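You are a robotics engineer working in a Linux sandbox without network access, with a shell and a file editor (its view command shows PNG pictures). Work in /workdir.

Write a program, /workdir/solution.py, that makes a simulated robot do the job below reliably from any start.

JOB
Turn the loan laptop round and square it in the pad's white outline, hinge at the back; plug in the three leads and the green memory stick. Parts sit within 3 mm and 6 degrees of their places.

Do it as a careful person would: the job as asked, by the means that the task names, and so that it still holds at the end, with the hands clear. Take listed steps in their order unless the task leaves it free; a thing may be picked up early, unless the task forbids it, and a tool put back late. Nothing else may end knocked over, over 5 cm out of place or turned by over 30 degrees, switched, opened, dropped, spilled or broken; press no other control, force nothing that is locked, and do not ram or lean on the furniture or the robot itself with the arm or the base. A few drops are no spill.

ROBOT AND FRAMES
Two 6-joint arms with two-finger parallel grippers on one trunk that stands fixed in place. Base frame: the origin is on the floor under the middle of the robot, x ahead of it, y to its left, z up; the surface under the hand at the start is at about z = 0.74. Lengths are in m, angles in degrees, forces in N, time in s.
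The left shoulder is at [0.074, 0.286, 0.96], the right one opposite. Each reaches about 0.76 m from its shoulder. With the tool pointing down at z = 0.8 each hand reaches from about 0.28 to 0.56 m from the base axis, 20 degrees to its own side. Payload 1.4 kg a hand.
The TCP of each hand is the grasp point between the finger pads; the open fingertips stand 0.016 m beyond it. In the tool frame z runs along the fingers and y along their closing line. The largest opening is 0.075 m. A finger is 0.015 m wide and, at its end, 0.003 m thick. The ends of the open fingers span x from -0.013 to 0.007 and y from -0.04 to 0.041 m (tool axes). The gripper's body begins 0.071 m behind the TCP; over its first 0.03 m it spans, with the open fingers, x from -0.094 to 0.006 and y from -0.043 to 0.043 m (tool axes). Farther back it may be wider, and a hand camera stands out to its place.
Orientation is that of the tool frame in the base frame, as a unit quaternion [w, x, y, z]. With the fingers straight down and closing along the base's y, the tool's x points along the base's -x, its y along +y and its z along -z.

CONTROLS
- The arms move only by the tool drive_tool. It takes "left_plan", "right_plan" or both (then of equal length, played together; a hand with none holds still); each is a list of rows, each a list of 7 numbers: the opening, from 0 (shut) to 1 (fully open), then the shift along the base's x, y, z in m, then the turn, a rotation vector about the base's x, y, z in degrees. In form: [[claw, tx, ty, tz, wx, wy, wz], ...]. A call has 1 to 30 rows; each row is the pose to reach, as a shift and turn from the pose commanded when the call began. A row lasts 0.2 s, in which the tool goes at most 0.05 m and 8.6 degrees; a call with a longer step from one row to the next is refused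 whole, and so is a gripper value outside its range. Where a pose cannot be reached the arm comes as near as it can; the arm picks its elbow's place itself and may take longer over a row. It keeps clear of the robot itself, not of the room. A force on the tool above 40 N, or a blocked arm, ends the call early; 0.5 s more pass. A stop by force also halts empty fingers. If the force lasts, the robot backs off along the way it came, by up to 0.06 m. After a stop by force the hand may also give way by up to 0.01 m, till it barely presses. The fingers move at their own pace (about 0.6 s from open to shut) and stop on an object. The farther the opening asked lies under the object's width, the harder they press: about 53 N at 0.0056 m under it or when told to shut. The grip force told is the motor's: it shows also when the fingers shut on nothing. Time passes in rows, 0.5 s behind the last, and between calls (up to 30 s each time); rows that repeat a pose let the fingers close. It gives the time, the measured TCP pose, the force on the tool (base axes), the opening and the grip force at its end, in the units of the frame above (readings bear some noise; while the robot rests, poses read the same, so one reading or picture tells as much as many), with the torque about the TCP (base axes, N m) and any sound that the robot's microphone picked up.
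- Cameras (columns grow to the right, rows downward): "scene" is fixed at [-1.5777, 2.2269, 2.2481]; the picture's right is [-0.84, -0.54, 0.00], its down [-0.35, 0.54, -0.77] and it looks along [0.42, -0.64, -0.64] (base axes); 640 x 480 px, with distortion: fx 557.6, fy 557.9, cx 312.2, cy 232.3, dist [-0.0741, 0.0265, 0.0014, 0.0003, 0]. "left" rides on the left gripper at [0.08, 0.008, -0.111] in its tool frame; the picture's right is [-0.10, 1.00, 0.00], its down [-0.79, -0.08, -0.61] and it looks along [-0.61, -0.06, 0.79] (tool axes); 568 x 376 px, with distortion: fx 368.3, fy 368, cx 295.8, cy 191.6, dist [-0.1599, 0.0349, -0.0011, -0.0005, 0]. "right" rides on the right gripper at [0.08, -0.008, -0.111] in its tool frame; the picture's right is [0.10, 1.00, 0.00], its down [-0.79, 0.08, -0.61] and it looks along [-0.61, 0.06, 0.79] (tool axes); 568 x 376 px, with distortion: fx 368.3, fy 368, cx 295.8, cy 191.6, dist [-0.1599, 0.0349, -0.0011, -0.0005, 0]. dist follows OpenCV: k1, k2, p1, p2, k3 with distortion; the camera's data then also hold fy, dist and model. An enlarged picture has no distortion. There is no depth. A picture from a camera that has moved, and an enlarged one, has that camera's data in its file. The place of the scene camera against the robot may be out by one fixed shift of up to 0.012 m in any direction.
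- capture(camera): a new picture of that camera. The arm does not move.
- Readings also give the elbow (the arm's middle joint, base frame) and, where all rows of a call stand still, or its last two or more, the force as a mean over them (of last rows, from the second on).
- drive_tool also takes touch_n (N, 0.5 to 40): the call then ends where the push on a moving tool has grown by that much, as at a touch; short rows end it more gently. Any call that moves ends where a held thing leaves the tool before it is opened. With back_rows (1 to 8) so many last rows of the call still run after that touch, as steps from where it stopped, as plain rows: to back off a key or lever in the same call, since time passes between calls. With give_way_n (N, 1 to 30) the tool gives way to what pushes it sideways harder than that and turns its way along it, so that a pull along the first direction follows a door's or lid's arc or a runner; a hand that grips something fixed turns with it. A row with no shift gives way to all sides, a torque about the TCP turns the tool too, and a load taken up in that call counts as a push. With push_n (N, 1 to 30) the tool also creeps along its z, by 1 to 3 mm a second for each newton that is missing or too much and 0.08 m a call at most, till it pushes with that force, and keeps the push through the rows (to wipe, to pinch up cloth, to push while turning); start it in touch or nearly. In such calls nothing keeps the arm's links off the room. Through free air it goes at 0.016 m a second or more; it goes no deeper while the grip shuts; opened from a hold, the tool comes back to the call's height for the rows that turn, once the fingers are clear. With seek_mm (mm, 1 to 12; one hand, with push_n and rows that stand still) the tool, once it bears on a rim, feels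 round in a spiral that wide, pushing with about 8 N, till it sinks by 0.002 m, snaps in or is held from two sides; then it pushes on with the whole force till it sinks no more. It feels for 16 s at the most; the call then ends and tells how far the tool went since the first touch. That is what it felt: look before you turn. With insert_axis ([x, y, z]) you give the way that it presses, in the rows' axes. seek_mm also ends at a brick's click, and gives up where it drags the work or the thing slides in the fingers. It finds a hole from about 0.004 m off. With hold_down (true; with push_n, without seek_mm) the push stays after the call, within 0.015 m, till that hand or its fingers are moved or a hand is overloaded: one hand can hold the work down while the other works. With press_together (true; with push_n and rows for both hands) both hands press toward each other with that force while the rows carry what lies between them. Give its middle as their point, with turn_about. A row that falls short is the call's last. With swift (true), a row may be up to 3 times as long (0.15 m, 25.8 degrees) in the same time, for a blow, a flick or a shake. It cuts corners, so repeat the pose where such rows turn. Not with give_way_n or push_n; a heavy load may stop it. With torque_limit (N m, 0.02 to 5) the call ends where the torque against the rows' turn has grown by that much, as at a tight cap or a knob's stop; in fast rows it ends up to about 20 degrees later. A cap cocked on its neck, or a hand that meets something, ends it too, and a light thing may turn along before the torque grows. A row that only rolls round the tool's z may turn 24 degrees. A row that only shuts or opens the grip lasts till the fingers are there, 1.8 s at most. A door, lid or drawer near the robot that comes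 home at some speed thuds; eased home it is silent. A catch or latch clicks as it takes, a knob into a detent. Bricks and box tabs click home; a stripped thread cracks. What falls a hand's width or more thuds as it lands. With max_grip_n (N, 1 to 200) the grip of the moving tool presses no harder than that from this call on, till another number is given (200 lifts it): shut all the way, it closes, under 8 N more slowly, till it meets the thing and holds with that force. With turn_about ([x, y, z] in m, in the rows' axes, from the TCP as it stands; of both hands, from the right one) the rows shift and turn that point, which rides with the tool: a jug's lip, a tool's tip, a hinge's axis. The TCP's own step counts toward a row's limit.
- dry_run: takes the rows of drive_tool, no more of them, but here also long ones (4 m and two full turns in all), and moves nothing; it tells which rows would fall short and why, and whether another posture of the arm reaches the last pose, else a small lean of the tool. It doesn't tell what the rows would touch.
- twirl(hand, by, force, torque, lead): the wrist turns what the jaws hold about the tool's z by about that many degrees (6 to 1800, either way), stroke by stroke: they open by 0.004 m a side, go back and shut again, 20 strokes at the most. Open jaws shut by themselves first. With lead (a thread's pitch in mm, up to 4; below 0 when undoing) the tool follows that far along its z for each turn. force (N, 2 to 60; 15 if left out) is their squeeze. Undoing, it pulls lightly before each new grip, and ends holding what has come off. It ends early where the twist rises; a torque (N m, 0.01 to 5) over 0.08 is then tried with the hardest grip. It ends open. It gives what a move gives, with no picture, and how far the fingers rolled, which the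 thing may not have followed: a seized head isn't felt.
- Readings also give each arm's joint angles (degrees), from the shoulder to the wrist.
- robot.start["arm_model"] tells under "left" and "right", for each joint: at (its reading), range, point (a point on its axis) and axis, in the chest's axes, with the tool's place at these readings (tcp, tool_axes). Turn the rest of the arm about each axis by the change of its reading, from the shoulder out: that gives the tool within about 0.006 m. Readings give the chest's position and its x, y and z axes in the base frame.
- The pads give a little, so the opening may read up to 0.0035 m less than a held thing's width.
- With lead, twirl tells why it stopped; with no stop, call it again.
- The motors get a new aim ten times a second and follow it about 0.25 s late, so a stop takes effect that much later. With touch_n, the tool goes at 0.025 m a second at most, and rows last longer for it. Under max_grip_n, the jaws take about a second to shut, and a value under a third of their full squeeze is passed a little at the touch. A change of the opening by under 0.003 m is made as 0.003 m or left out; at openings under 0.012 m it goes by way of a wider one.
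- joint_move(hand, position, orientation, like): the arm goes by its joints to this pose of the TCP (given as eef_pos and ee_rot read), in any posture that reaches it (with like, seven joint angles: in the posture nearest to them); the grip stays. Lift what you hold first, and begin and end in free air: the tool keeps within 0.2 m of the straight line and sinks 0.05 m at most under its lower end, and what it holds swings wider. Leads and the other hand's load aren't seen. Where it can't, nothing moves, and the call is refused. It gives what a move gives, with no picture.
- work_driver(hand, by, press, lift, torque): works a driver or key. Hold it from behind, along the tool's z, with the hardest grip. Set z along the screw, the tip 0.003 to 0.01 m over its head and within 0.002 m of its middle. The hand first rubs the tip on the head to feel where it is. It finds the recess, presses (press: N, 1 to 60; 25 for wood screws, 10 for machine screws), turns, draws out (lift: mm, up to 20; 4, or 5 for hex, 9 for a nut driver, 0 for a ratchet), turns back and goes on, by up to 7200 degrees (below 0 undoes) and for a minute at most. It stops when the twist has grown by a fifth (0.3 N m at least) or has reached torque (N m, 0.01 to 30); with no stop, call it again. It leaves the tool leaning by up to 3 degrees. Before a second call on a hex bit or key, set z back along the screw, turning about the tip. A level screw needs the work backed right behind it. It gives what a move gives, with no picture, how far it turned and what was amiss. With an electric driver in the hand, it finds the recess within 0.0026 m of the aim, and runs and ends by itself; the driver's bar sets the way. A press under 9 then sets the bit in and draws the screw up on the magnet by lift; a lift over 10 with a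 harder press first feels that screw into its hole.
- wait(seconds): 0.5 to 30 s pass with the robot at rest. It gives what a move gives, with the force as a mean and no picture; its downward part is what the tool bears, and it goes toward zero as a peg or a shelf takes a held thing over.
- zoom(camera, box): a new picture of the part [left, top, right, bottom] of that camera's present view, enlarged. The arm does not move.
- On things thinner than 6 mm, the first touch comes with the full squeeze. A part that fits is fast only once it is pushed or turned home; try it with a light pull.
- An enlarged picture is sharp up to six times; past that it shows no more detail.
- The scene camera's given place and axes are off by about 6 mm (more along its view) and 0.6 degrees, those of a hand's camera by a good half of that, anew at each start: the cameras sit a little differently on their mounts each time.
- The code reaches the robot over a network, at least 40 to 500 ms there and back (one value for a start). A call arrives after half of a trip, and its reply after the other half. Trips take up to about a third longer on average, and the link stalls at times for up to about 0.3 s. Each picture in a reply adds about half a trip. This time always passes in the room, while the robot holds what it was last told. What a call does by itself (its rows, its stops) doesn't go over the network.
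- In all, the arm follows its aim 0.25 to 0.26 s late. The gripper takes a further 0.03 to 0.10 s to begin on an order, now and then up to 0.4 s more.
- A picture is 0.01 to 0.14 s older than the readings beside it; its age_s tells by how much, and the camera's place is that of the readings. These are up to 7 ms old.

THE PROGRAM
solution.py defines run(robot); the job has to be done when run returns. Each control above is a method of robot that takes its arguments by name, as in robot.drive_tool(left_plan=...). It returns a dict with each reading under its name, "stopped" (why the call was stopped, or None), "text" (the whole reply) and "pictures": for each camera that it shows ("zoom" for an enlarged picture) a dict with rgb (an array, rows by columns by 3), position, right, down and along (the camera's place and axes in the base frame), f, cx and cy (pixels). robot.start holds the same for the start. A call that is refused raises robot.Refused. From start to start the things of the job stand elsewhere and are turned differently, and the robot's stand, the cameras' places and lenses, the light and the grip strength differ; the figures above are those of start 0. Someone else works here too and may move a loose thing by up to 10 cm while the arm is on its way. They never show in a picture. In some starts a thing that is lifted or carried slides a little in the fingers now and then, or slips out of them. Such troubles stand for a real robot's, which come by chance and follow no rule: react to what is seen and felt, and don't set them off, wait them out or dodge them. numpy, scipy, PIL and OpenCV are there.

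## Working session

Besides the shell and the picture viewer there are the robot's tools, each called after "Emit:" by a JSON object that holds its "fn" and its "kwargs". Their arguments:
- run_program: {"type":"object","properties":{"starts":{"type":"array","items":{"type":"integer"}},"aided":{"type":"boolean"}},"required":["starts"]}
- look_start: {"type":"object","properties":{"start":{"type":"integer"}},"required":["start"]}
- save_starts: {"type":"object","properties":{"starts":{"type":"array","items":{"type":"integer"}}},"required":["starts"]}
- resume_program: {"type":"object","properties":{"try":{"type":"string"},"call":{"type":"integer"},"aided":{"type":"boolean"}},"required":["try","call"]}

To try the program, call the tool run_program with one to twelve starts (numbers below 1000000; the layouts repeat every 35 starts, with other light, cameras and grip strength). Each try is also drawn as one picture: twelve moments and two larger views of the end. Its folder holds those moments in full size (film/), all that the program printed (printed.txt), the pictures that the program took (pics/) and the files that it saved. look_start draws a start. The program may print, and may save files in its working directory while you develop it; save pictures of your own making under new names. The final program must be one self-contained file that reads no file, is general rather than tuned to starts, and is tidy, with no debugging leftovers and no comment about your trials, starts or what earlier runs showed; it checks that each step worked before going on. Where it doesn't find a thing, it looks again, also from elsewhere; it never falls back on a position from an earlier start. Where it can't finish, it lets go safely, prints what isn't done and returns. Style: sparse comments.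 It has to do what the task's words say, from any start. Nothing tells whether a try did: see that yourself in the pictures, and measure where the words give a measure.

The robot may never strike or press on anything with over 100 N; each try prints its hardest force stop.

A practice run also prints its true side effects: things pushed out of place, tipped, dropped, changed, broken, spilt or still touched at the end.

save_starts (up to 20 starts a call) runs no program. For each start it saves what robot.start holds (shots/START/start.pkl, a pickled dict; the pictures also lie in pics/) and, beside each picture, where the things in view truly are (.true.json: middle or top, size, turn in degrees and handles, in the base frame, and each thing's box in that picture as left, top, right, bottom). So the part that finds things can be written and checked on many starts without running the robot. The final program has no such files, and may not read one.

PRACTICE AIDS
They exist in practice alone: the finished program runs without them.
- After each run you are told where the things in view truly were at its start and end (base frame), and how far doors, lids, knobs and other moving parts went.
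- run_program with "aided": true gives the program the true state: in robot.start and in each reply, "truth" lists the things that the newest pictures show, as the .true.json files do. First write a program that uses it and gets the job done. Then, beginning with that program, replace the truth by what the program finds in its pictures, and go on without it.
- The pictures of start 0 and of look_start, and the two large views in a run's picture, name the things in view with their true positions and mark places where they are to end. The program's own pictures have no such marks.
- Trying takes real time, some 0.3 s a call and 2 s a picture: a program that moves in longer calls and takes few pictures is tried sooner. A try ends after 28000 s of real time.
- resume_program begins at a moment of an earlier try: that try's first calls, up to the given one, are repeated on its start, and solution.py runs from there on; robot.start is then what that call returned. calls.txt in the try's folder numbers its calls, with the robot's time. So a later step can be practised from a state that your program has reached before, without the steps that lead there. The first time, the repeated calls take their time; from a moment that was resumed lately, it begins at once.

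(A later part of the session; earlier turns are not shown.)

```bash
cd /workdir; cat src/f_plug.py
```

```text
def yaw_of(R):
    return np.arctan2(-R[0, 1], R[1, 1])


class Grip:
    """A way to take a part: by its sides, or by its ends if it only has to be shifted."""

    def __init__(self, part, tilt, roll=0, by_ends=False):
        self.part, self.tilt, self.roll, self.by_ends = part, tilt * DEG, roll * DEG, by_ends
        self.width = 2 * part.half[1] + part.nose if by_ends else 2 * part.half[0]
        self.opening = self.width + (0.02 if by_ends else 0.022)
        self.drawback = (8 + 0.05 * abs(tilt + 25) if by_ends else 0.15 * abs(tilt - 30) + 0.7 * abs(roll)) * DEG

    @classmethod
    def choices(cls, part):
        yield from (cls(part, tilt, roll) for tilt in (14, 22, 30, 38) for roll in range(-28, 29, 7))
        if not part.corded:
            yield from (cls(part, tilt, by_ends=True) for tilt in (-45, -35, -25, -10, 10, 30))

    def at(self, pose):
        """Where the fingertips go, and the tool's axes, for a part that lies at this pose."""
        part, yaw, sin = self.part, yaw_of(pose[1]), np.sin(self.tilt)
        if self.by_ends:
            spot = [0.005 * sin - 0.004 * np.cos(self.tilt), part.nose / 2, 0.006 * max(-sin, 0)]
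        else:
            spot = [0, part.half[1] - 0.02 - 0.003 * (not part.corded), self.width / 2 * abs(np.sin(self.roll))]
        return pose[0] + rz(yaw) @ spot - part.half[2] * EZ, facing(yaw + np.pi / 2 * (not self.by_ends), self.tilt, self.roll)

    def at_port(self, world, arm):
        """The turn about its own axis (only a round plug may have one) at which the part goes in, and the ease of it."""
        rated = []
        for twist in np.arange(0, 21 if self.part.round else 1, 4) * DEG:
            R = about(EY, -twist) @ facing(np.pi / 2, self.tilt)
            margin = world.joints(arm, self.part.port - [0, 0.02, 0.005] - R @ FINGERTIP, R)[1]
            rated.append((min(margin, 32 * DEG) - twist, twist))
        return max(rated)[::-1]


class Fetcher:
    """Finds the parts and handles them with the right hand."""

    HOVER = 0.035
    DESK = np.array([[x, y, 0] for x in np.arange(-0.27, 0.28, 0.02) for y in np.arange(-0.47, -0.18, 0.02)])

    def __init__(self, eyes):
        self.eyes, self.body, self.world, self.arm = eyes, eyes.body, eyes.world, eyes.body.right
        self.source = self.grip = None

    def fetch(self, part):
        """Search the desk beside the ports, the likeliest place first, and take the part."""
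        odds = (1 + (norm(self.DESK - part.whereabouts, axis=1) / 0.07) ** 2) ** -2
        for _ in range(8):
            view, shown = self.eyes.look_over(self.DESK, odds)
            odds = odds * (1 - 0.85 * shown)
            for pose in part.find(view, self.DESK.mean(0), 0.26)[:3]:
                loose = norm(pose[0] - part.seat(self.world.laptop)[0]) > 0.008
                if loose and norm(self.DESK - pose[0], axis=1).min() < 0.025 and self.pick(part, pose):
                    return
        raise Trouble(f'the {part.name} could not be found and picked up')

    def pick(self, part, pose):
        """Take the part from about this pose, shifting it first if it lies awkwardly; tells whether the hand has it."""
        for _ in range(4):
            pose = self.hover(part, pose)
            if pose is None:
                break
            part.whereabouts = pose[0]
            if self.take(part, pose):
                if not self.grip.by_ends:
                    self.gauge(part)
                    return True
                pose = self.lay(part, part.lying(part.port[0] + 0.008, -0.285, 0))
        return False

    def choose_grip(self, part, pose):
        """The handiest grip that the arm can reach, or None."""
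        world, arm, rated = self.world, self.arm, []
        for grip in Grip.choices(part):
            spot, R = grip.at(pose)
            path, margins = zip(*(world.joints(arm, spot + shift - R @ FINGERTIP, R)
                                  for shift in ([0, 0, self.HOVER], [-0.01, 0, -0.008])))
            later = 32 * DEG if grip.by_ends else grip.at_port(world, arm)[1]
            if min(margins) > 3 * DEG:
                rated.append((min(*margins, 25 * DEG) + 0.6 * later - grip.drawback, grip, path))
        rated.sort(key=lambda item: -item[0])
        return next((grip for _, grip, path in rated if self.body.can_go(arm, *path)), None)

    def hover(self, part, pose):
        """Bring the open hand over the part; gives its pose as seen from there, or None."""
        arm = self.arm
        for _ in range(4):
            self.grip = self.choose_grip(part, pose)
            if self.grip is None:
                break
            spot, R = self.grip.at(pose)
            arm.claw = self.grip.opening / OPENING
            self.eyes.travel(arm, self.world.reach(arm, spot + self.HOVER * EZ, R), floor=0.045)
            view = self.eyes.look(arm)
            found = part.find(view, pose[0], 0.12, pose)
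            if not found:
                break
            before, pose = pose, min(found, key=lambda other: norm(other[0] - pose[0]))
            if norm(pose[0] - before[0]) < 0.012 and norm(rvec(pose[1] @ before[1].T)) < 10 * DEG:
                return part.fit(self.eyes.close_up(view, pose[0], 0.04), pose, part.LYING, (0.002, 0.001, 0.0006))[0]
        return None

    def creep(self, q, force=np.zeros(3)):
        """One short move toward q, with the lead that friction and this force need."""
        arm, way = self.arm, q - self.arm.q
        self.body.play({arm: arm.ramp(q + arm.lead(q, way) + arm.load(force, q))}, hold=2)
        if not force.any():
            arm.learn(q, way)

    def take(self, part, pose):
        """Go down to the desk and shut the fingers; tells whether they have the part between them."""
        body, world, arm = self.body, self.world, self.arm
        spot, R = self.grip.at(pose)
        arm.extra[:] = 0
        body.go(arm, world.reach(arm, spot + 0.018 * EZ, R))
        for height in (0.01, 0.003):
            self.creep(world.reach(arm, spot + (height + 0.011 * abs(np.sin(self.grip.roll))) * EZ, R))
        self.creep(world.reach(arm, spot, R), -2.5 * EZ)
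        if self.grip.roll:
            body.grip(arm, self.grip.width + 0.007)
            self.creep(world.reach(arm, spot, R), -3.5 * EZ)
        body.grip(arm, 0)
        if abs(arm.gap - self.grip.width + 0.0008) > (0.0035 if self.grip.by_ends else 0.0015):
            self.let_go(part)
            return False
        p, R = compose(inverse(world.tool(arm)), pose)
        self.source, part.grasp = pose, (p * [1, self.grip.by_ends, 1], R)
        return True

    def gauge(self, part):
        """Work out how the part sits in the fingers, while they and it still touch the desk."""
        world, arm, desk = self.world, self.arm, 0 if on_pad(self.source[0]) else TABLE
        view, cant = self.look(part), abs(world.tool(arm)[1][2, 1])
        world.update(lambda: world.tip(arm)[2] - desk - cant * (arm.gap / 2 + 0.003), 0.0007 + 0.002 * cant)
        world.place_camera(view)
        p, R = world.tool(arm)
        across = R[:, 1] * np.sign(part.grasp[1][1, 0])
        ahead = unit(np.cross(EZ, across))
        axes = np.column_stack([across, ahead, np.cross(across, ahead)])
        height = desk + part.fillet + np.abs(axes[2]) @ (part.half - part.fillet)
        part.grasp = compose(inverse((p, R)), (np.r_[self.held(part)[0][:2], height], axes))
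        sigma = np.array([0.0001, 0.0025, 0.0004 + 0.002 * cant, 0.5 * DEG, 0.1 * DEG, 0.1 * DEG])
        self.source = self.fit_held(part, view, sigma, 0.0025)[0]
        part.grasp = compose(inverse(world.tool(arm)), self.source)

    def follow_slide(self, part, view):
        """Gauge the part anew if the picture shows that it has sunk in the fingers."""
        sigma, tip = np.array([0.0001, 0.002, 0.003, 4 * DEG, 0.1 * DEG, 0.1 * DEG]), (part.half[1] + part.nose) * EY
        pose, share = self.fit_held(part, view, sigma, 0.005, 0.0025)
        p, R = compose(inverse(self.held(part)), pose)
        if share > 0.75 and (p + R @ tip)[2] < -0.0013:
            part.grasp = compose(part.grasp, (p, R))

    def held(self, part):
        return compose(self.world.tool(self.arm), part.grasp)

    def holding(self, part, pose):
        """Joint angles that bring the held part to this pose."""
        p, R = compose(pose, inverse(part.grasp))
        return self.world.reach(self.arm, p + R @ FINGERTIP, R)

    def look(self, part):
        part.pose = self.held(part)
        return self.eyes.look(self.arm)

    def fit_held(self, part, view, sigma, *reaches):
        """The pose of the part in the fingers as an enlarged picture shows it, and the share of its outline found."""
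        zoom = self.eyes.close_up(view, self.held(part)[0], 0.028)
        return part.fit(zoom, self.held(part), sigma, (*reaches, 0.001, 0.0006), True)

    def carry(self, part, *poses):
        """Lift the held part just clear of the others and take it through these poses."""
        p, R = self.held(part)
        self.body.go(self.arm, *(self.holding(part, pose) for pose in ((np.r_[p[:2], 0.03], R), *poses)))
        self.check_hold(part)

    def check_hold(self, part):
        if self.arm.gap < self.grip.width - 0.004:
            part.whereabouts = self.held(part)[0]
            raise Trouble(f'the {part.name} slipped out of the fingers')

    def lay(self, part, pose):
        """Put the held part down at this pose, and give that back."""
        self.carry(part, (pose[0] + 0.022 * EZ, pose[1]), (pose[0] + 0.008 * EZ, pose[1]))
        self.creep(self.holding(part, pose), -1.5 * EZ)
        self.let_go(part)
        return pose

    def let_go(self, part):
        body, world, arm = self.body, self.world, self.arm
        body.play({arm: [arm.q]}, hold=1)
        body.grip(arm, self.grip.opening)
        part.pose = part.grasp = None
        p, R = world.tool(arm)
        body.go(arm, *(world.joints(arm, p + rise * EZ, R)[0] for rise in (0.02, 0.04)))


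class Plugger:
    """Pushes the parts into their ports with the right hand while the left one backs the laptop."""

    FORCES = (4, 6, 9, 12, 15, 18, 21, 24, 27)
    FLEX, PARTLY_IN = 0.0003, 0.005

    def __init__(self, pusher):
        self.pusher, self.eyes, self.body, self.world = pusher, pusher.eyes, pusher.body, pusher.world
        self.fetcher, self.arm, self.helper = Fetcher(self.eyes), self.body.right, self.body.left
        self.braced = None

    def plug(self, part):
        self.brace(part)
        self.fetcher.fetch(part)
        part.twist = self.fetcher.grip.at_port(self.world, self.arm)[0]
        self.fetcher.carry(part, self.before_port(part, [0, -0.035, 0.02]))
        self.insert(part)
        self.fetcher.let_go(part)
        self.unbrace()
        part.home = True
        if not self.seen_home(part, self.eyes.look(self.arm)):
            self.inspect([part])

    def check_laptop(self):
        if not self.pusher.squared(0.004):
            raise Trouble('the laptop has moved')

    def brace(self, part):
        """Set the left fingers against the laptop's far side, in line with the port."""
        body, world, arm = self.body, self.world, self.helper

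        def fingers(gap, rise):
            edge = from_laptop(world.laptop, np.array([part.port[0], HALF[1], 0.007]))
            R = about(EX, 12 * DEG) @ self.pusher.hand_at(arm, edge)
            return world.reach(arm, edge + ((FINGER @ R.T @ -EY).max() + gap) * EY + rise * EZ, R)

        if world.tool(self.arm)[0][1] > -OUTLINE[1]:
            self.eyes.rest(self.arm)
        arm.claw = 0.0
        self.eyes.travel(arm, fingers(0.014, 0.045), floor=0.05)
        body.anchor(arm, fingers(0.014, 0.045))
        self.eyes.look(arm)
        self.check_laptop()
        self.braced = arm.q.copy()
        body.go(arm, fingers(0.013, 0.022), fingers(0.012, 0))
        if world.tip(arm)[2] > LID - 0.008:
            raise Trouble('the left fingers found no room behind the laptop')
        touch = fingers(0, 0)
        body.play({arm: arm.ramp(touch + arm.lead(touch, touch - arm.q) + arm.load(-2 * EY), 4)}, hold=2)
        self.braced = arm.q.copy()

    def unbrace(self):
        if self.braced is not None:
            p, R = self.world.tool(self.helper)
            self.braced = None
            self.body.go(self.helper, *(self.world.joints(self.helper, p + way, R)[0]
                                        for way in ([0, 0.012, 0], [0, 0.015, 0.05])), hold=0)

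    def before_port(self, part, offset):
        """The part's pose when its nose's tip is at this offset from the port."""
        p, R = part.seat(self.world.laptop)
        return p + rz(self.world.laptop[2]) @ (offset - part.nose * EY), R

    def nose(self, part):
        """The offset of the held part's nose from its port."""
        p, R = self.fetcher.held(part)
        return to_laptop(self.world.laptop, p + R[:, 1] * (part.half[1] + part.nose)) - part.port

    def slope(self, part):
        """How steeply the camera looks down on the port. The part's place is least sure along that line."""
        way = to_laptop(self.world.laptop, self.eyes.last[self.arm].p) - part.port
        return way[2] / way[1]

    def presenting(self, part, aside, depth):
        """Joint angles with the nose at this depth on the line of sight that passes the port so far aside."""
        offset = [aside[0], depth, aside[1] + self.slope(part) * min(depth, 0.002)]
        return self.fetcher.holding(part, self.before_port(part, offset))

    def bearing(self, part):
        """How far aside of the port the nose's line of sight passes."""
        x, y, z = self.nose(part)
        return np.array([x, z - self.slope(part) * min(y, 0.002)])

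    def insert(self, part):
        """Feel for the port, each time at the likeliest place that is left, until the part snaps in."""
        grid = np.stack(np.meshgrid(*[np.linspace(-0.005, 0.005, 41)] * 2), -1)
        odds = (1 + (norm(grid, axis=-1) / 0.0012) ** 2) ** -2
        for attempt in range(6):
            aside = grid.reshape(-1, 2)[cv2.GaussianBlur(odds, (0, 0), 3).argmax()]
            self.line_up(part, aside)
            tried = self.press(part, aside, thorough=attempt % 3 == 2)
            for _ in range(2):
                if not self.body.snapped and self.nose(part)[1] > self.PARTLY_IN:
                    self.press(part, self.bearing(part), thorough=True)
            if self.body.snapped:
                return
            odds *= 1 - 0.85 * np.exp(-0.5 * (norm(grid - tried, axis=-1) / 0.001) ** 2)
            self.draw_back(part)
        raise Trouble(f'the {part.name} would not go in')

    def draw_back(self, part):
        offset = self.nose(part) * [1, 0, 1] - 0.015 * EY
        self.body.go(self.arm, self.fetcher.holding(part, self.before_port(part, offset)))

    def line_up(self, part, aside):
        """Look at the port, then bring the nose up to it."""
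        fetcher = self.fetcher
        self.arm.extra *= 0.5
        self.body.go(self.arm, fetcher.holding(part, self.before_port(part, [0, -0.028, 0.003])))
        fetcher.check_hold(part)
        fetcher.follow_slide(part, fetcher.look(part))
        self.check_laptop()
        for depth in (-0.022, -0.017, -0.013, -0.01, -0.007):
            fetcher.creep(self.presenting(part, aside, depth))
        fetcher.look(part)
        self.body.snapped = False
        for step in range(12):
            depth, astray = self.nose(part)[1], norm(self.bearing(part) - aside) > 0.0012 and step < 5
            if depth > 0.0005:
                break
            fetcher.creep(self.presenting(part, aside, depth + (0.0007 if astray and depth > -0.006 else 0.0025)))

    def press(self, part, aside, thorough):
        """Push harder and harder until the part snaps in or proves to bear on the rim; gives where it first bore."""
        ahead = lambda: self.presenting(part, aside, self.nose(part)[1] + 0.001)
        for _ in range(5):
            q, way = ahead(), ahead() - self.arm.q
            self.squeeze(q, part, 2)
            if norm(self.bearing(part) - aside) < 0.001 or self.nose(part)[1] > self.PARTLY_IN:
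                break
            self.arm.learn(q, way)
        tried, start = self.bearing(part), self.nose(part)[1]
        for force in self.FORCES:
            self.squeeze(ahead(), part, force)
            depth = self.nose(part)[1] - self.FLEX * force
            stuck = force >= 12 and depth < min(start + 0.0005, 0.0045) and not thorough
            astray = norm(self.bearing(part) - aside) > 0.0045 and depth < start + 0.002
            if self.body.snapped or stuck or astray:
                break
        self.squeeze(self.arm.q, part, 0, rows=5)
        self.world.expect_laptop(self.world.laptop, 0.001)
        return tried

    def squeeze(self, q, part, force, rows=3):
        """Push the part toward q with this force, and the laptop back with nearly as much."""
        arm, helper, inward = self.arm, self.helper, rz(self.world.laptop[2])[:, 1]
        counter = max(force - 2.0, 1.5) * (-inward - 0.4 * EZ)
        self.body.play({arm: arm.ramp(q + arm.lead(q, q - arm.q) + arm.load(force * inward, q, part.grasp[0]), rows),
                        helper: helper.ramp(self.braced + helper.load(counter, self.braced, FINGERTIP - 0.017 * EZ), rows)},
                       hold=2)

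    def seen_home(self, part, view):
        """Whether this picture shows the part in its port."""
        seat = part.seat(self.world.laptop)
        if not view.inside(view.free, view.project(seat[0])):
            return False
        sigma = np.array([0.002, 0.004, 0.0005, DEG, DEG, 3 * DEG])
        pose, share = part.fit(self.eyes.close_up(view, seat[0], 0.035), seat, sigma, (0.004, 0.002, 0.001, 0.0006))
        return share > 0.4 and norm(pose[0] - seat[0]) < 0.003

    def inspect(self, parts):
        """Look from above whether these parts are in their ports; one that is twice seen not to be has to go in again."""
        doubts = {part: 0 for part in parts}
        for _ in range(5):
            if doubts:
                seats = np.array([part.seat(self.world.laptop)[0] for part in doubts])
                view, shown = self.eyes.look_over(seats, np.ones(len(seats)))
                for part, clear in zip(list(doubts), shown):
                    doubts[part] += clear
                    if self.seen_home(part, view):
                        del doubts[part]
                    elif doubts[part] > 1:
                        part.home, part.whereabouts = False, part.port
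                        raise Trouble(f'the {part.name} is not in its port')

    def free_hands(self):
        """Put down what the hand holds, and take the fingers from the laptop."""
        fetcher = self.fetcher
        try:
            for part in self.world.parts:
                if part.grasp and self.arm.gap > 0.005:
                    if self.nose(part)[1] > -0.012:
                        self.draw_back(part)
                    fetcher.lay(part, fetcher.source)
        finally:
            for part in self.world.parts:
                if part.grasp:
                    fetcher.let_go(part)
            self.unbrace()
```

```bash
cd /workdir; cat tools/dbg.py tools/full.py | head -220; cat sh
```

```text
import pickle, time, os
np.set_printoptions(precision=1, suppress=True, linewidth=200)
LOG = []
class Spy:
    def __init__(s, robot): s._r = robot; s.start = robot.start; s.Refused = robot.Refused; s.n = 0; s.truth = {}; s.w = None; LOG.append(('start', None, robot.start))
    def __getattr__(s, name):
        if name.startswith('__'): raise AttributeError(name)
        def call(**kw):
            r = getattr(s._r, name)(**kw); s.n += 1
            for t in r.get('truth') or []: s.truth[t['name']] = t
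            LOG.append((name, kw, r)); return r
        return call
def trace(*a):
    with open('trace.txt', 'a') as f: print(*a, file=f)
def dump(): pickle.dump(LOG, open('log.pkl', 'wb'))
def mm(v): return np.round(np.asarray(v)*1000, 1)
def snap(robot, name, b, w, **extra):
    pickle.dump(dict(start=robot.start, n=robot.n, truth=robot.truth, x=w.x, P=w.P, reply=b.reply, extra=extra, parts=[(p.pose, p.grasp, p.home) for p in w.parts], sighted=[a.hand for a in w.sighted],
                     arms=[(a.aim, a.claw, w.seen_at[a]) for a in b.arms]), open(f'snap_{name}.pkl', 'wb'))
    trace('SNAP', name, robot.n)
def restore(robot, path):
    s = pickle.load(open(path, 'rb')); robot.start = s['start']; robot.n = s['n']; robot.truth = s['truth']
    b = Body(robot); w = World(b); e = Eyes(b, w); w.x[:len(s['x'])] = s['x']; w.P[:len(s['x']), :len(s['x'])] = s['P']; w.found = True; b.take(s['reply'])
    for a, (aim, claw, seen) in zip(b.arms, s['arms']): a.aim, a.claw, w.seen_at[a] = aim, claw, seen
    for p, st in zip(w.parts, s.get('parts', [])): p.pose, p.grasp, p.home = st
    w.sighted = {a for a in b.arms if a.hand in s.get('sighted', [])}
    LOG[0] = ('start', path, s['start'])
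    return b, w, e, s['extra']
def origin(w): return np.r_[np.round((w.x[:2]-[0.02, 0.045])/0.05)*0.05+[0.02, 0.045], 0.741]
def lapt(robot, w):
    t = robot.truth.get('loan laptop')
    return (mm(t['centre'][:2]-origin(w)[:2]), t['yaw']+90) if t else None
def run(robot):
    robot = Spy(robot)
    try: go(robot)
    finally: dump(); save_fits()

NAMES = ('black power plug', 'yellow network plug', 'white screen plug', 'green memory stick')
def draw_part(im,v,part,pose,z=1,col=(0,0,255),o=(0,0)):
    p,R=pose; P=part.silhouette((v.p-p)@R)[0]; P=np.vstack([P,[0,part.half[1]+part.nose,0]])
    for u in v.project(p+P@R.T): cv2.circle(im,tuple(np.round(((u-o+0.5)*z-0.5)*16).astype(int)),20,col,-1,cv2.LINE_AA,4)
FITS = []
def trace_fits(robot):
    fit = Part.fit
    def f(s, view, pose, sigma, *a, **k):
        r = fit(s, view, pose, sigma, *a, **k)
        if not view.dist.any():
            im = (255*(view.rgb[:, :, ::-1]/255.)**0.7).astype(np.uint8).copy(); draw_part(im, view, s, pose, col=(255, 200, 0)); draw_part(im, view, s, r[0])
            for u in [view.project(from_laptop(view.laptop, s.port))]: cv2.drawMarker(im, tuple(int(k) for k in u), (0, 255, 0), 0, 14)
            d = mm((r[0][0]-pose[0])@pose[1]); im = im[::-1, ::-1].copy(); cv2.putText(im, f'{robot.n} {r[1]:.2f} {d}', (3, 18), 0, 0.6, (0, 255, 255), 2); FITS.append(im)
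            trace('     fit', robot.n, s.colour, round(r[1], 2), d, rvec(pose[1].T@r[0][1])/DEG)
        return r
    Part.fit = f
def save_fits():
    for k in range(0, len(FITS), 20):
        ims = [cv2.resize(i, (426, 282), interpolation=cv2.INTER_AREA) for i in FITS[k:k+20]]; ims += [ims[0]*0]*(-len(ims) % 4)
        cv2.imwrite(f'fits{k//20}.png', np.vstack([np.hstack(ims[i:i+4]) for i in range(0, len(ims), 4)]))
def tru(robot, w, part):
    t = robot.truth.get(NAMES[w.parts.index(part)])
    if not t: return None
    c = np.array(t['centre'])-origin(w); R = rz(t['yaw']*DEG)
    return mm(c-R[:, 1]*(part.nose-0.01*part.corded)/2), t['yaw'], t.get('tilt')
def sounds(b): return [v for k, v in b.reply.items() if 'sound' in k or 'heard' in k] + [l for l in b.reply['text'].split('\n') if 'click' in l or 'thud' in l]
def go(robot, job=None):
    job = job or Job(robot); w, b, g = job.world, job.body, job.plugger; f = g.fetcher; A = b.right; trace_fits(robot)
    def wrap_(obj, name, before=None, after=None):
        fn = getattr(obj, name)
        def call(*a, **k):
            before and before(*a, **k)
            r = fn(*a, **k)
            after and after(r, *a, **k)
            return r
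        setattr(obj, name, call)
    def P(*a): trace(robot.n, *a)
    def lap(): return f'lap {mm(w.laptop[:2])} {w.laptop[2]/DEG:.1f} true {lapt(robot, w)}'
    st = dict(presses=[], strokes=0, picks=0, scans=0)
    def count(k): st[k] += 1
    wrap_(job.pusher, 'stroke', None, lambda r, arm, k, l: (count('strokes'), P('stroke', arm.hand, k, mm(l), r)))
    wrap_(job.eyes, 'look', None, lambda v, arm: P('  look', arm.hand, int(v.sound), int(v.placed), len(v.ports), lap()))
    wrap_(job.eyes, 'look_over', None, lambda r, *a: (count('scans'), P('scan', mm(r[0].p), round(float(a[1] @ r[1] / a[1].sum()), 2))))
    def plug0(part): P('=====', part.name); snap(robot, f'plug_{part.colour}_{job.tries[part]}', b, w)
    wrap_(g, 'plug', plug0)
    wrap_(f, 'hover', None, lambda r, part, pose: P('hover', mm(pose[0]), r and (mm(r[0]), round(yaw_of(r[1])/DEG)), tru(robot, w, part), f.grip and (round(f.grip.tilt/DEG), round(f.grip.roll/DEG), f.grip.by_ends)))
    wrap_(f, 'take', None, lambda r, part, pose: (count('picks'), P('take', r, A.gap, mm(w.tip(A)), 'miss', mm(w.tip(A) - f.grip.at(pose)[0]))))
    wrap_(f, 'gauge', None, lambda r, part: P('gauged', mm(f.source[0]), tru(robot, w, part)))
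    def held(v, part):
        P('   held', mm(part.pose[0]), tru(robot, w, part), 'nose', mm(g.nose(part)))
        if -0.04 < g.nose(part)[1] < -0.02 and STUDY:
            pose = f.held(part); z = job.eyes.close_up(v, pose[0], 0.028); PAIRS.append((robot.n, part.colour, z.p, z.R, pose))
            part.fit(z, pose, np.array([0.0001, 0.003, 0.003, 4 * DEG, 0.1 * DEG, 0.1 * DEG]), (0.004, 0.002, 0.001, 0.0006), True)
    wrap_(f, 'look', None, held)
    def slid0(part, v): st['g'] = part.grasp
    wrap_(f, 'follow_slide', slid0, lambda r, part, v: part.grasp is not st['g'] and (st['presses'].append('SLIDE'), P('SLIDE', mm(part.grasp[0] - st['g'][0]))))
    wrap_(f, 'creep', None, lambda r, q, *a: [P('     creep', mm(g.nose(p)), mm(g.bearing(p))) for p in w.parts if p.grasp])
    wrap_(g, 'line_up', None, lambda r, part, aside: P('lined', mm(aside), mm(g.nose(part)), 'twist', round(part.twist/DEG), 'q', A.q/DEG))
    wrap_(g, 'squeeze', None, lambda r, q, part, F, **k: (F and st.update(F=F), P('   F', F, mm(g.nose(part)), np.array(b.reply['right_wrist_force']), np.array(b.reply['left_wrist_force']), sounds(b))))
    wrap_(g, 'press', None, lambda r, part, aside, **k: (st['presses'].append(f"{'' if A in w.sighted else 'UNSIGHTED'}{part.colour[0]}{st['F']}{'+' if b.snapped else '-'}"), P('PRESS', part.colour, 'IN' if b.snapped else 'MISS', mm(r), mm(g.nose(part)))))
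    wrap_(g, 'seen_home', None, lambda r, part, v: P('seen_home', part.colour, r, tru(robot, w, part)))
    wrap_(b, 'take', None, lambda r, reply: (reply.get('heard') not in (None, 'snap') or reply.get('stopped')) and P('!!!', reply.get('heard'), reply.get('stopped')))
    wrap_(g, 'free_hands', lambda: P('TROUBLE'))
    job.run(); pickle.dump(PAIRS, open('pairs.pkl', 'wb'))
    print('END', lap(), [int(p.home) for p in w.parts], round(b.reply['clock']), 's', robot.n, 'calls', ' '.join(st['presses']), 'strokes', st['strokes'], 'picks', st['picks'], 'scans', st['scans'])
STUDY = False; PAIRS = []
def resumed(robot, path):
    s = pickle.load(open(path, 'rb')); robot.start = s['start']; robot.n = s['n']; robot.truth = s['truth']
    job = Job(robot); b, w = job.body, job.world; w.x[:] = s['x']; w.P[:] = s['P']; w.found = job.begun = True; b.take(s['reply'])
    for a, (aim, claw, seen) in zip(b.arms, s['arms']): a.aim, a.claw, w.seen_at[a] = aim, claw, seen
    for p, st in zip(w.parts, s['parts']): p.pose, p.grasp, p.home = st
    w.sighted = {a for a in b.arms if a.hand in s['sighted']}
    LOG[0] = ('start', path, s['start'])
    square = job.square
    def first(within): job.square = square
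    job.square = first
    return job
#!/bin/bash
# sh RUN [from] [count]
f=$(ls /workdir/runs/$1/trace.txt 2>/dev/null || ls /workdir/runs/$1/printed.txt)
sed 's/array(//g; s/\])/]/g; s/  */ /g' $f | grep -v "^SNAP" | grep -v "${4:- look }" | tail -n +${2:-1} | head -${3:-60} | cut -c1-170
```

```bash
cd /workdir; wc -l runs/030_start96/trace.txt; ./sh 030_start96 1 900 'creep\| look \|  F ' | cut -c1-220 | head -150
```

```text
632 runs/030_start96/trace.txt
16 stroke left 29 130.0 True
30 stroke left 105 156.0 True
44 stroke left 105 30.4 True
51 stroke left 6 2.7 False
53 stroke right 6 2.7 False
54 stroke left 9 2.7 False
55 stroke right 9 2.7 False
56 stroke left 13 1.5 False
57 stroke right 13 1.5 False
63 stroke left 81 1.0 True
80 stroke right 55 1.3 True
95 stroke left 92 0.7 True
99 stroke left 12 1.2 False
101 stroke right 12 1.2 False
102 stroke left 9 0.6 False
103 stroke right 9 0.6 False
104 stroke left 18 0.6 False
109 stroke right 64 0.2 True
127 TROUBLE
145 TROUBLE
163 TROUBLE
172 ===== black power lead
183 scan [ -21.9 -409.8 285.7] 0.69
 fit 187 black 0.89 [-0.3 1.2 -0.8] [-0. -0. -0.4]
187 hover [ 87.5 -317.4 5.3] ([ 95.5, -315. , 3.5], 5) ([ 95., -319., 5.], 5.0, 90) (30, 0, False)
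192 take True 0.012 [ 95.4 -320.9 -3.6] miss [-0.5 -0.9 -0.6]
193 held [ 95. -315.1 3.5] ([ 95., -319., 6.], 5.0, 90) nose [ 10.7 -130.4 -6.3]
 fit 194 black 1.0 [-0. -0.7 -0.1] [-0. -0. 0.]
194 gauged [ 95.1 -316.7 5.5] ([ 95., -319., 6.], 5.0, 90)
197 held [ 84.5 -210.2 15.3] ([ 84., -213., 14.], 0.0, 90) nose [ 2.9 -26.7 3.3]
 fit 198 black 1.0 [0. 0. 0.] [-0. 0. -0.]
204 held [ 81.5 -191.3 13.6] ([ 82., -193., 14.], 0.0, 90) nose [ 0.6 -6.5 2.6]
210 lined [0. 0.] [-0.1 1. -1. ] twist 0 q [ 32.6 39.6 104.7 18.9 67.3 -55.7]
211 F 2 [ 0.5 2.2 -0. ] [ 1.9 -1.1 -0.1] [ 0.9 -0.5 0. ] []
212 F 4 [ 0.3 3.5 -0.2] [-1.5 -7.5 2.5] [1.3 0.9 0.4] []
213 F 6 [0.2 4.5 0.1] [-1.3 -8.6 2.7] [-0.1 3.8 1.6] []
214 F 9 [0.2 7.5 1.2] [-0.5 -9.6 -0.5] [0.8 6.2 3.2] []
215 F 12 [0.1 9.4 1.6] [ -2.1 -13.1 0.7] [0.6 9.5 4.6] []
216 F 15 [ 0.4 14.3 1.7] [ -1. -15.8 2.5] [-0.1 12.1 4.4] ['snap']
217 F 0 [0.3 9.7 0.5] [-1.8 -1.3 0.4] [-2. 1.7 -0.2] []
217 PRESS black IN [0.5 0.8] [0.3 9.7 0.5]
 fit 223 black 0.8 [ 0.8 2.3 -0.1] [0. 0.4 0.1]
223 seen_home black True ([ 81., -177., 11.], 0.0, 90)
223 ===== yellow network lead
233 scan [ -96.1 -219.2 283.5] 0.69
 fit 237 yellow 0.99 [-0.4 0.4 -0.2] [ 0.1 0.1 -0.1]
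237 hover [ 18.4 -337.5 4.3] ([ 15.7, -333.9, 2.7], -5) ([ 16.9, -335.5, 5. ], -5.0, 90) (30, 0, False)
242 take True 0.014 [ 12.3 -340.2 -3.9] miss [-2.9 -1.3 -0.6]
243 held [ 12.9 -333.6 2.7] ([ 15.9, -334.5, 5. ], -5.0, 90) nose [ -14.1 -145.4 -7.9]
 fit 244 yellow 1.0 [-0. 1. 0.] [-0. -0. 0.]
244 gauged [ 14.6 -332.5 5.1] ([ 15.9, -334.5, 5. ], -5.0, 90)
247 held [ 28.7 -216.9 12.1] ([ 29. , -219.5, 11. ], 0.0, 90) nose [ -0.3 -29.8 0.1]
 fit 248 yellow 1.0 [0. 0. 0.2] [ 0.3 0. -0. ]
254 held [ 27.3 -196.2 12.7] ([ 28. , -198.5, 13. ], 0.0, 90) nose [-1.7 -8.2 2.1]
260 lined [0. 0.] [-1. 2.7 -0.3] twist 0 q [ 36.4 32. 118.8 10.6 68.2 -51.8]
261 F 2 [-0.9 3.7 -0.3] [-1.5 -4.3 1.8] [-0.3 1.2 1.2] []
262 F 4 [-0.3 7.7 0. ] [-2.4 -5.8 2.7] [ 1.1 1.5 -0.6] []
263 F 6 [-0.1 9.2 0.3] [ 0.3 -7.1 2.3] [ 1. 3.1 -0.7] []
264 F 9 [ 0. 10.9 0.8] [ -1.7 -11.1 -0.5] [2.4 5.2 3.3] []
265 F 12 [ 0. 14.3 1.4] [ -2. -12.1 0. ] [2.1 7.6 4.3] []
266 F 15 [ 0.2 17.5 1.7] [ -2.2 -17.9 1.6] [ 1.3 13.4 4. ] ['snap']
267 F 0 [-0.7 13.9 -0.1] [ 0.1 -1.6 2.2] [ 0.8 -0.1 0.5] []
267 PRESS yellow IN [-0.9 0.5] [-0.7 13.9 -0.1]
 fit 273 yellow 1.0 [-0.3 0.5 -0.2] [0. 0.4 0.5]
273 seen_home yellow True ([ 29. , -176.5, 11. ], 0.0, 91)
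273 ===== white screen lead
283 scan [ -86.4 -427.4 293.2] 0.67
 fit 287 white 0.94 [-0.3 -0.7 0.7] [-0.1 -0. 0.3]
287 hover [ -43.3 -278.1 3.9] ([ -38.8, -274.4, 3.7], -8) ([ -37.8, -278.3, 4. ], -8.0, 90) (22, 0, False)
292 take True 0.013 [ -40.9 -280.6 -1.9] miss [-1.4 -1.2 -0.6]
293 held [ -40. -274.3 3.7] ([ -38.8, -278.3, 4. ], -8.0, 90) nose [-13.7 -91.7 -6.9]
 fit 294 white 1.0 [0. 0.3 0. ] [ 0. -0. 0.]
294 gauged [ -39.5 -273.7 4. ] ([ -38.8, -278.3, 4. ], -8.0, 90)
297 held [ -22.3 -212.5 13.6] ([ -21. , -217.3, 13. ], 0.0, 90) nose [ 1.7 -32. 1.8]
 fit 298 white 1.0 [ 0. -0.3 -0.5] [ 0.8 0. -0. ]
304 held [ -26. -188.6 13.6] ([ -26. , -192.2, 14. ], 0.0, 90) nose [-2.6 -6.8 2.4]
309 lined [0. 0.] [ 0.1 1.9 -0.8] twist 0 q [ 46.4 28.5 122.4 13.1 77.3 -43.6]
310 F 2 [ 0.2 2.6 -0.5] [ 1.4 -1.3 1.6] [0.4 1.5 0.9] []
311 F 4 [ 0.5 3.9 -0.3] [ 0.6 -4.5 3.5] [-0.3 1.9 -0.4] []
312 F 6 [0.9 4.7 0.1] [-2.3 -6.8 -0.2] [-0.8 3.3 1.8] []
313 F 9 [1.2 6.6 0.4] [ -2.1 -10.5 -0.9] [-0.8 6.1 0.6] []
314 F 12 [1.6 7.8 0.8] [ -0.5 -12.5 -0.5] [-2.2 8.2 3.6] []
315 F 15 [ 1.9 11.6 1.1] [ -2.4 -15.1 -0.7] [-1.2 10.9 3.8] ['snap']
316 F 0 [ 0.6 8.3 -0.5] [ 0.3 -0.4 0.7] [-0.4 0.9 0.6] []
316 PRESS white IN [0.2 0.6] [ 0.6 8.3 -0.5]
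 fit 322 white 0.98 [ 0. 0.1 -0. ] [-0.3 -0.3 -0.1]
322 seen_home white True ([ -23. , -177.3, 11. ], 0.0, 90)
322 ===== green memory stick
332 scan [-101. -438.3 293.8] 0.67
 fit 336 green 0.99 [-0.3 -0. -0. ] [ 0.5 0.1 -0.1]
336 hover [ -70.2 -352.1 3.6] ([ -67.6, -350.8, 3.2], 6) ([ -66.5, -354. , 4. ], 6.0, 90) (30, 7, False)
343 take True 0.0168 [ -65.2 -353. -0.1] miss [ 2.2 -0.8 0.6]
344 held [ -65.2 -350.5 2.9] ([ -64.6, -353. , 4. ], 5.0, 90) nose [ 6.5 -157.4 -7.2]
 fit 345 green 0.73 [-0. -1.9 -0.1] [ 0.1 -0. 0. ]
345 gauged [ -65.2 -352.3 4.6] ([ -64.6, -353. , 4. ], 5.0, 90)
348 held [ -77.7 -222.9 12. ] ([ -77., -225., 10.], 0.0, 89) nose [ -2.9 -29.9 1. ]
 fit 349 green 0.82 [-0. -0. 0.] [ 0.2 -0. 0. ]
355 held [ -74.1 -200.5 12.5] ([ -73., -203., 10.], 0.0, 89) nose [ 1.3 -7.3 1.9]
361 lined [0. 0.] [-0. 2.6 -0.8] twist 0 q [ 49.3 20.1 140. -3.2 73. -39.1]
362 F 2 [ 0.1 3.1 -0.6] [ 1. -3.1 1.7] [-0.1 2.3 -0.5] []
363 F 4 [ 0.2 3.4 -0.7] [-0.4 -5.5 1.5] [-0.5 1.6 0.1] []
364 F 6 [ 0.4 3.8 -0.5] [-0.5 -7.3 1.5] [1.5 2. 1.9] []
365 F 9 [ 0.9 4.8 -0.2] [ -1.5 -13.6 4.1] [-0.1 7.5 0.7] []
366 F 12 [1.7 5.5 0.2] [ 0.3 -15.6 3.6] [0.7 9.1 0.9] []
367 F 0 [ 0. 2.4 -1.4] [ 0. -1.4 0.2] [ 0.2 0.4 -0.4] []
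367 PRESS green MISS [0.1 0.2] [ 0. 2.4 -1.4]
370 held [ -77.2 -220.4 14.2] ([ -78., -222., 12.], 0.0, 89) nose [ -1.8 -27.2 3.4]
 fit 371 green 0.97 [0. 0. 0.1] [ 0.5 -0. 0. ]
377 held [ -76.6 -200.2 12.6] ([ -75., -203., 11.], 0.0, 90) nose [-1.3 -7.1 2.1]
381 lined [-0.3 -0.3] [0.7 1.2 0.2] twist 0 q [ 49.1 19.7 140.5 -3.6 73.1 -39.3]
382 F 2 [1.9 2.9 0.7] [-1.2 -4. 3.8] [-1. 1.4 0.3] []
383 F 2 [1.7 2.8 0.6] [-1. -6.1 6.2] [ 0.6 1.3 -1. ] []
384 F 2 [1.6 2.9 0.4] [-1.8 -7.4 7.4] [-0.6 1.7 0. ] []
385 F 2 [ 1. 3. -0.2] [ 1.5 -4.5 8.7] [ 0.1 1.6 -1.5] []
386 F 2 [ 0.9 3.2 -0.3] [ 1.6 -7.2 8. ] [0.4 1.8 0.1] []
387 F 4 [ 1.5 3.7 -0.1] [ 1. -10.8 9.6] [0.2 2.2 0.5] []
388 F 6 [ 2. 4.4 -0. ] [ 1.6 -11.1 8.6] [0.1 3.5 2.9] []
389 F 9 [2.6 5.3 0.5] [ 0.7 -14.5 7.4] [1.2 5.9 3.2] []
390 F 12 [3.1 6.1 0.3] [ 0.6 -18.3 8.6] [ 0.7 10.4 3.1] []
391 F 0 [ 1.8 2.6 -1. ] [ 0.6 -1.2 4.1] [0.8 1.5 2.3] []
391 PRESS green MISS [0.9 0.5] [ 1.8 2.6 -1. ]
394 held [ -79.3 -223.7 10.5] ([ -80., -225., 9.], 0.0, 92) nose [ -4. -30.5 -0.3]
 fit 395 green 1.0 [ 0. -0.2 0.3] [ 3.3 -0. 0. ]
401 held [ -76.5 -201.3 11.6] ([ -76., -204., 10.], 0.0, 92) nose [-1.1 -8.2 0.8]
407 lined [-0.5 -0.5] [-2.5 1.1 -1.9] twist 0 q [ 49.4 20. 140.7 -3.8 73. -38.6]
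408 F 2 [-0.4 2.5 -1.4] [-1. -3.4 -0.9] [0.9 1.1 0.9] []
409 F 4 [-1. 3.6 -1. ] [-1.1 -6.1 0.9] [1. 2. 0.] []
410 F 6 [-0.9 3.9 -0.9] [-1.2 -8.9 1.7] [0.8 3.5 1.6] []
411 F 9 [-0. 4.6 -0.5] [ 0.2 -9.2 1.9] [-0.2 6.2 3.3] []
412 F 12 [ 0.4 5.6 -0.1] [ -0.2 -14.2 2.6] [1. 9.7 4. ] []
413 F 15 [0.8 6.3 0.2] [ 0.1 -18.6 2.8] [-0.7 12.1 3.7] []
414 F 18 [1.2 7.1 0.6] [ -0.6 -21.5 2.1] [ 1.3 13.6 7.3] []
415 F 21 [1.2 7.9 0.9] [ -0.3 -25.4 4.8] [ 2.2 17.6 7.5] []
416 F 24 [2.1 8.7 1.2] [ -0.9 -30.2 4.8] [-1. 20. 6.] []
417 !!! None stopped in row 5 (right hand): the arm was blocked; the commanded pose is now the measured one
419 TROUBLE
433 ===== green memory stick
443 scan [-154.8 -468.6 283.2] 0.68
 fit 447 green 1.0 [-0.4 -0.2 0.4] [ 0.6 0. -0. ]
447 hover [ -72.1 -356.3 3.4] ([ -68.3, -354.2, 3. ], 6) ([ -67.5, -357. , 4. ], 6.0, 90) (30, 7, False)
454 take True 0.017 [ -66.2 -355.6 -0.6] miss [1.9 0. 0.2]
455 held [ -66. -353.9 2.8] ([ -64.6, -357. , 5. ], 5.0, 90) nose [ 6.4 -162.4 -7.4]
 fit 456 green 1.0 [ 0. -1.3 0.3] [ 0.4 -0. 0. ]
456 gauged [ -65.9 -355.2 5.1] ([ -64.6, -357. , 5. ], 5.0, 90)
459 held [ -78.2 -220.6 12.7] ([ -78., -224., 11.], 0.0, 89) nose [ -3.2 -29.3 1.5]
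 fit 460 green 1.0 [ 0. 0.1 -0. ] [-0. -0. 0.]
466 held [ -75.7 -199.1 13. ] ([ -75., -202., 11.], 0.0, 89) nose [-0. -7.4 2.2]
471 lined [0. 0.] [-1.9 0.8 -2.5] twist 0 q [ 49.7 20.6 140. -3.4 73.3 -38.6]
472 F 2 [ 0.2 2.7 -0.9] [ 0.6 -1. -2.6] [-0.3 2.2 0.2] []
473 F 4 [ 0. 3.4 -1. ] [-0.5 -7.2 0.9] [-0.5 2.4 -1.6] []
```

```bash
cd /workdir; ./sh 030_start96 150 900 'creep\| look \|  F ' | cut -c1-200 | grep -v ' F ' | head -90; cat runs/030_start96/printed.txt | cut -c1-200 | head -40
```

```text
477 PRESS green MISS [ 0.2 -0.1] [ 0.7 1.7 -1.4]
480 held [ -77.6 -219.4 11.7] ([ -78., -222., 10.], 0.0, 89) nose [ -2. -27.7 1. ]
 fit 481 green 1.0 [ 0. 0. -0.1] [0.2 0. 0. ]
487 held [ -76.2 -198.8 12.8] ([ -75., -202., 11.], 0.0, 89) nose [-0.6 -7.2 2.2]
492 lined [-0.3 0.3] [0.8 1.5 0.4] twist 0 q [ 49.4 20.1 140.1 -3.6 73.2 -38.7]
502 PRESS green MISS [-0. 1.9] [0.6 3. 1.3]
505 held [ -75.8 -221. 12.1] ([ -76., -223., 10.], 0.0, 89) nose [ -0.3 -29.4 1.2]
 fit 506 green 1.0 [ 0. 0. -0.] [0.5 0. 0. ]
512 held [ -75.9 -199. 11.9] ([ -75., -202., 10.], 0.0, 90) nose [-0.4 -7.4 1.3]
518 lined [-0.3 -0.3] [-1.3 0.8 -2.4] twist 0 q [ 49.6 20.6 140.3 -3.9 73.4 -38.7]
529 !!! None stopped in row 5 (right hand): the arm was blocked; the commanded pose is now the measured one
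531 TROUBLE
545 ===== green memory stick
555 scan [ -89.7 -500.5 282. ] 0.65
 fit 559 green 0.99 [-0.1 -0. 0.2] [ 0.5 0.1 -0. ]
559 hover [ -71.4 -356.3 3.8] ([ -67.9, -355.1, 3.4], 6) ([ -67.5, -358. , 4. ], 6.0, 90) (30, 7, False)
566 take True 0.017 [ -64.3 -356.5 -0.7] miss [ 3.5 0. -0.1]
567 held [ -64.1 -354.7 2.9] ([ -62.6, -357. , 4. ], 5.0, 90) nose [ 9. -164.2 -7.2]
 fit 568 green 0.67 [-0. -0.8 -0. ] [ 0.1 -0. 0. ]
568 gauged [ -64. -355.4 4.7] ([ -62.6, -357. , 4. ], 5.0, 90)
571 held [ -77.9 -220.8 10.2] ([ -78.1, -224. , 8. ], -1.0, 89) nose [ -2.3 -30.5 -1. ]
 fit 572 green 0.88 [-0. 0.1 0.1] [ 0.1 -0. 0. ]
578 held [ -75. -196.7 14.1] ([ -74.1, -199. , 12. ], -1.0, 90) nose [ 0.9 -6.1 3.6]
581 lined [0. 0.] [-0.9 1.2 -0.2] twist 0 q [ 49.7 19.9 140.5 -3.9 73.4 -38.5]
587 PRESS green MISS [-0.3 -0. ] [-0.6 2.1 -1.6]
590 held [ -79.5 -218.5 13.8] ([ -80.1, -220. , 11. ], -1.0, 89) nose [ -3.4 -28. 3.1]
 fit 591 green 1.0 [-0. -0.2 -0.4] [ 0.4 -0. 0. ]
597 held [ -76.3 -199.4 12.1] ([ -75.1, -202. , 10. ], -1.0, 89) nose [-0.2 -8.9 1.3]
601 lined [0.3 0. ] [2. 1.8 1.6] twist 0 q [ 49.3 19.8 140.2 -3.6 73.1 -38.8]
611 PRESS green MISS [1.2 0.9] [ 2.7 1.2 -0.1]
614 held [ -76.9 -222.5 12.9] ([ -77., -224., 11.], 0.0, 91) nose [ -0.8 -31.9 2.1]
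 fit 615 green 1.0 [ 0. -0.1 0.1] [ 2.3 -0. 0. ]
621 held [ -75.9 -197.9 11.9] ([ -75.1, -201. , 10. ], -1.0, 91) nose [ 0.2 -7.3 1.2]
626 lined [ 0. -0.5] [-0.3 0.9 -0. ] twist 0 q [ 49.6 19.9 140.5 -3.8 73.4 -38.4]
640 PRESS green MISS [0.5 0.5] [ 1.5 2.4 -1.5]
643 held [ -76. -218.7 12.4] ([ -77., -221., 11.], 0.0, 94) nose [ 0.1 -28.2 1.6]
 fit 644 green 1.0 [ 0. -0.4 0.4] [ 5.2 0. -0. ]
650 held [ -75.8 -196.4 12.1] ([ -75., -199., 11.], 0.0, 94) nose [ 0.6 -5.7 1.4]
657 lined [-0.3 -1. ] [-1.5 0.7 -1.9] twist 0 q [ 49.7 20.4 140.1 -3.3 73.3 -38.2]
664 PRESS green MISS [ 0.3 -0.4] [ 1.2 4.1 -1.2]
667 held [ -75.9 -218.6 10.4] ([ -76., -221., 9.], 0.0, 94) nose [ 0.3 -28. -0.4]
 fit 668 green 1.0 [ 0. -0.3 0.8] [ 5.6 0. -0. ]
674 held [ -82.8 -205.1 11.1] ([ -82.1, -209. , 10. ], -1.0, 93) nose [ -6.7 -14.6 -0.6]
686 lined [-1.3 0. ] [ -1.4 -18.5 4. ] twist 0 q [ 47.3 16.7 143.3 -2.2 73. -40.8]
700 PRESS green IN [-1.3 -2.7] [-6.3 1.3 0. ]
 fit 706 green 0.12 [-0.5 0.3 0. ] [0. 0. 0.2]
706 seen_home green False ([ -82., -193., 10.], 0.0, 94)
711 scan [ -80.2 -382. 265.6] 1.0
 fit 712 green 0.1 [-0.1 -1.5 -0. ] [-0. 0. -0.3]
712 seen_home green False ([ -82., -193., 10.], 0.0, 94)
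717 scan [ -78.5 -381.4 259.7] 1.0
 fit 718 green 0.09 [-0. -1. -0.] [-0. 0. -0.4]
718 seen_home green False ([ -82., -193., 10.], 0.0, 94)
718 TROUBLE
737 TROUBLE
755 TROUBLE
773 TROUBLE
791 TROUBLE
809 TROUBLE
827 TROUBLE
845 TROUBLE
863 TROUBLE
881 TROUBLE
899 TROUBLE
917 TROUBLE
935 TROUBLE
953 TROUBLE
971 TROUBLE
Trouble: the laptop could not be seen well enough
Trouble: the laptop could not be seen well enough
Trouble: the laptop could not be seen well enough
Trouble: a move ended early: stopped in row 5 (right hand): the arm was blocked; the commanded pose is now the measured one
Trouble: a move ended early: stopped in row 5 (right hand): the arm was blocked; the commanded pose is now the measured one
Trouble: the green memory stick is not in its port
Trouble: the laptop could not be seen well enough
Trouble: the laptop could not be seen well enough
Trouble: the laptop could not be seen well enough
Trouble: the laptop could not be seen well enough
Trouble: the laptop could not be seen well enough
Trouble: the laptop could not be seen well enough
Trouble: the laptop could not be seen well enough
Trouble: the laptop could not be seen well enough
Trouble: the laptop could not be seen well enough
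Trouble: the laptop could not be seen well enough
Trouble: the laptop could not be seen well enough
Trouble: the laptop could not be seen well enough
Trouble: the laptop could not be seen well enough
Trouble: the laptop could not be seen well enough
Not done: the laptop is not square in the outline.
Not done: the green memory stick is not plugged in.
END lap [-6.1 -9.2] -0.3 true (array([-7., -9.]), 0.0) [1, 1, 1, 0] 1221 s 972 calls b15+ y15+ w15+ g12- g12- g12- g12- g12- g12- g24- g12- g24+ strokes 18 picks 6 scans 8
```

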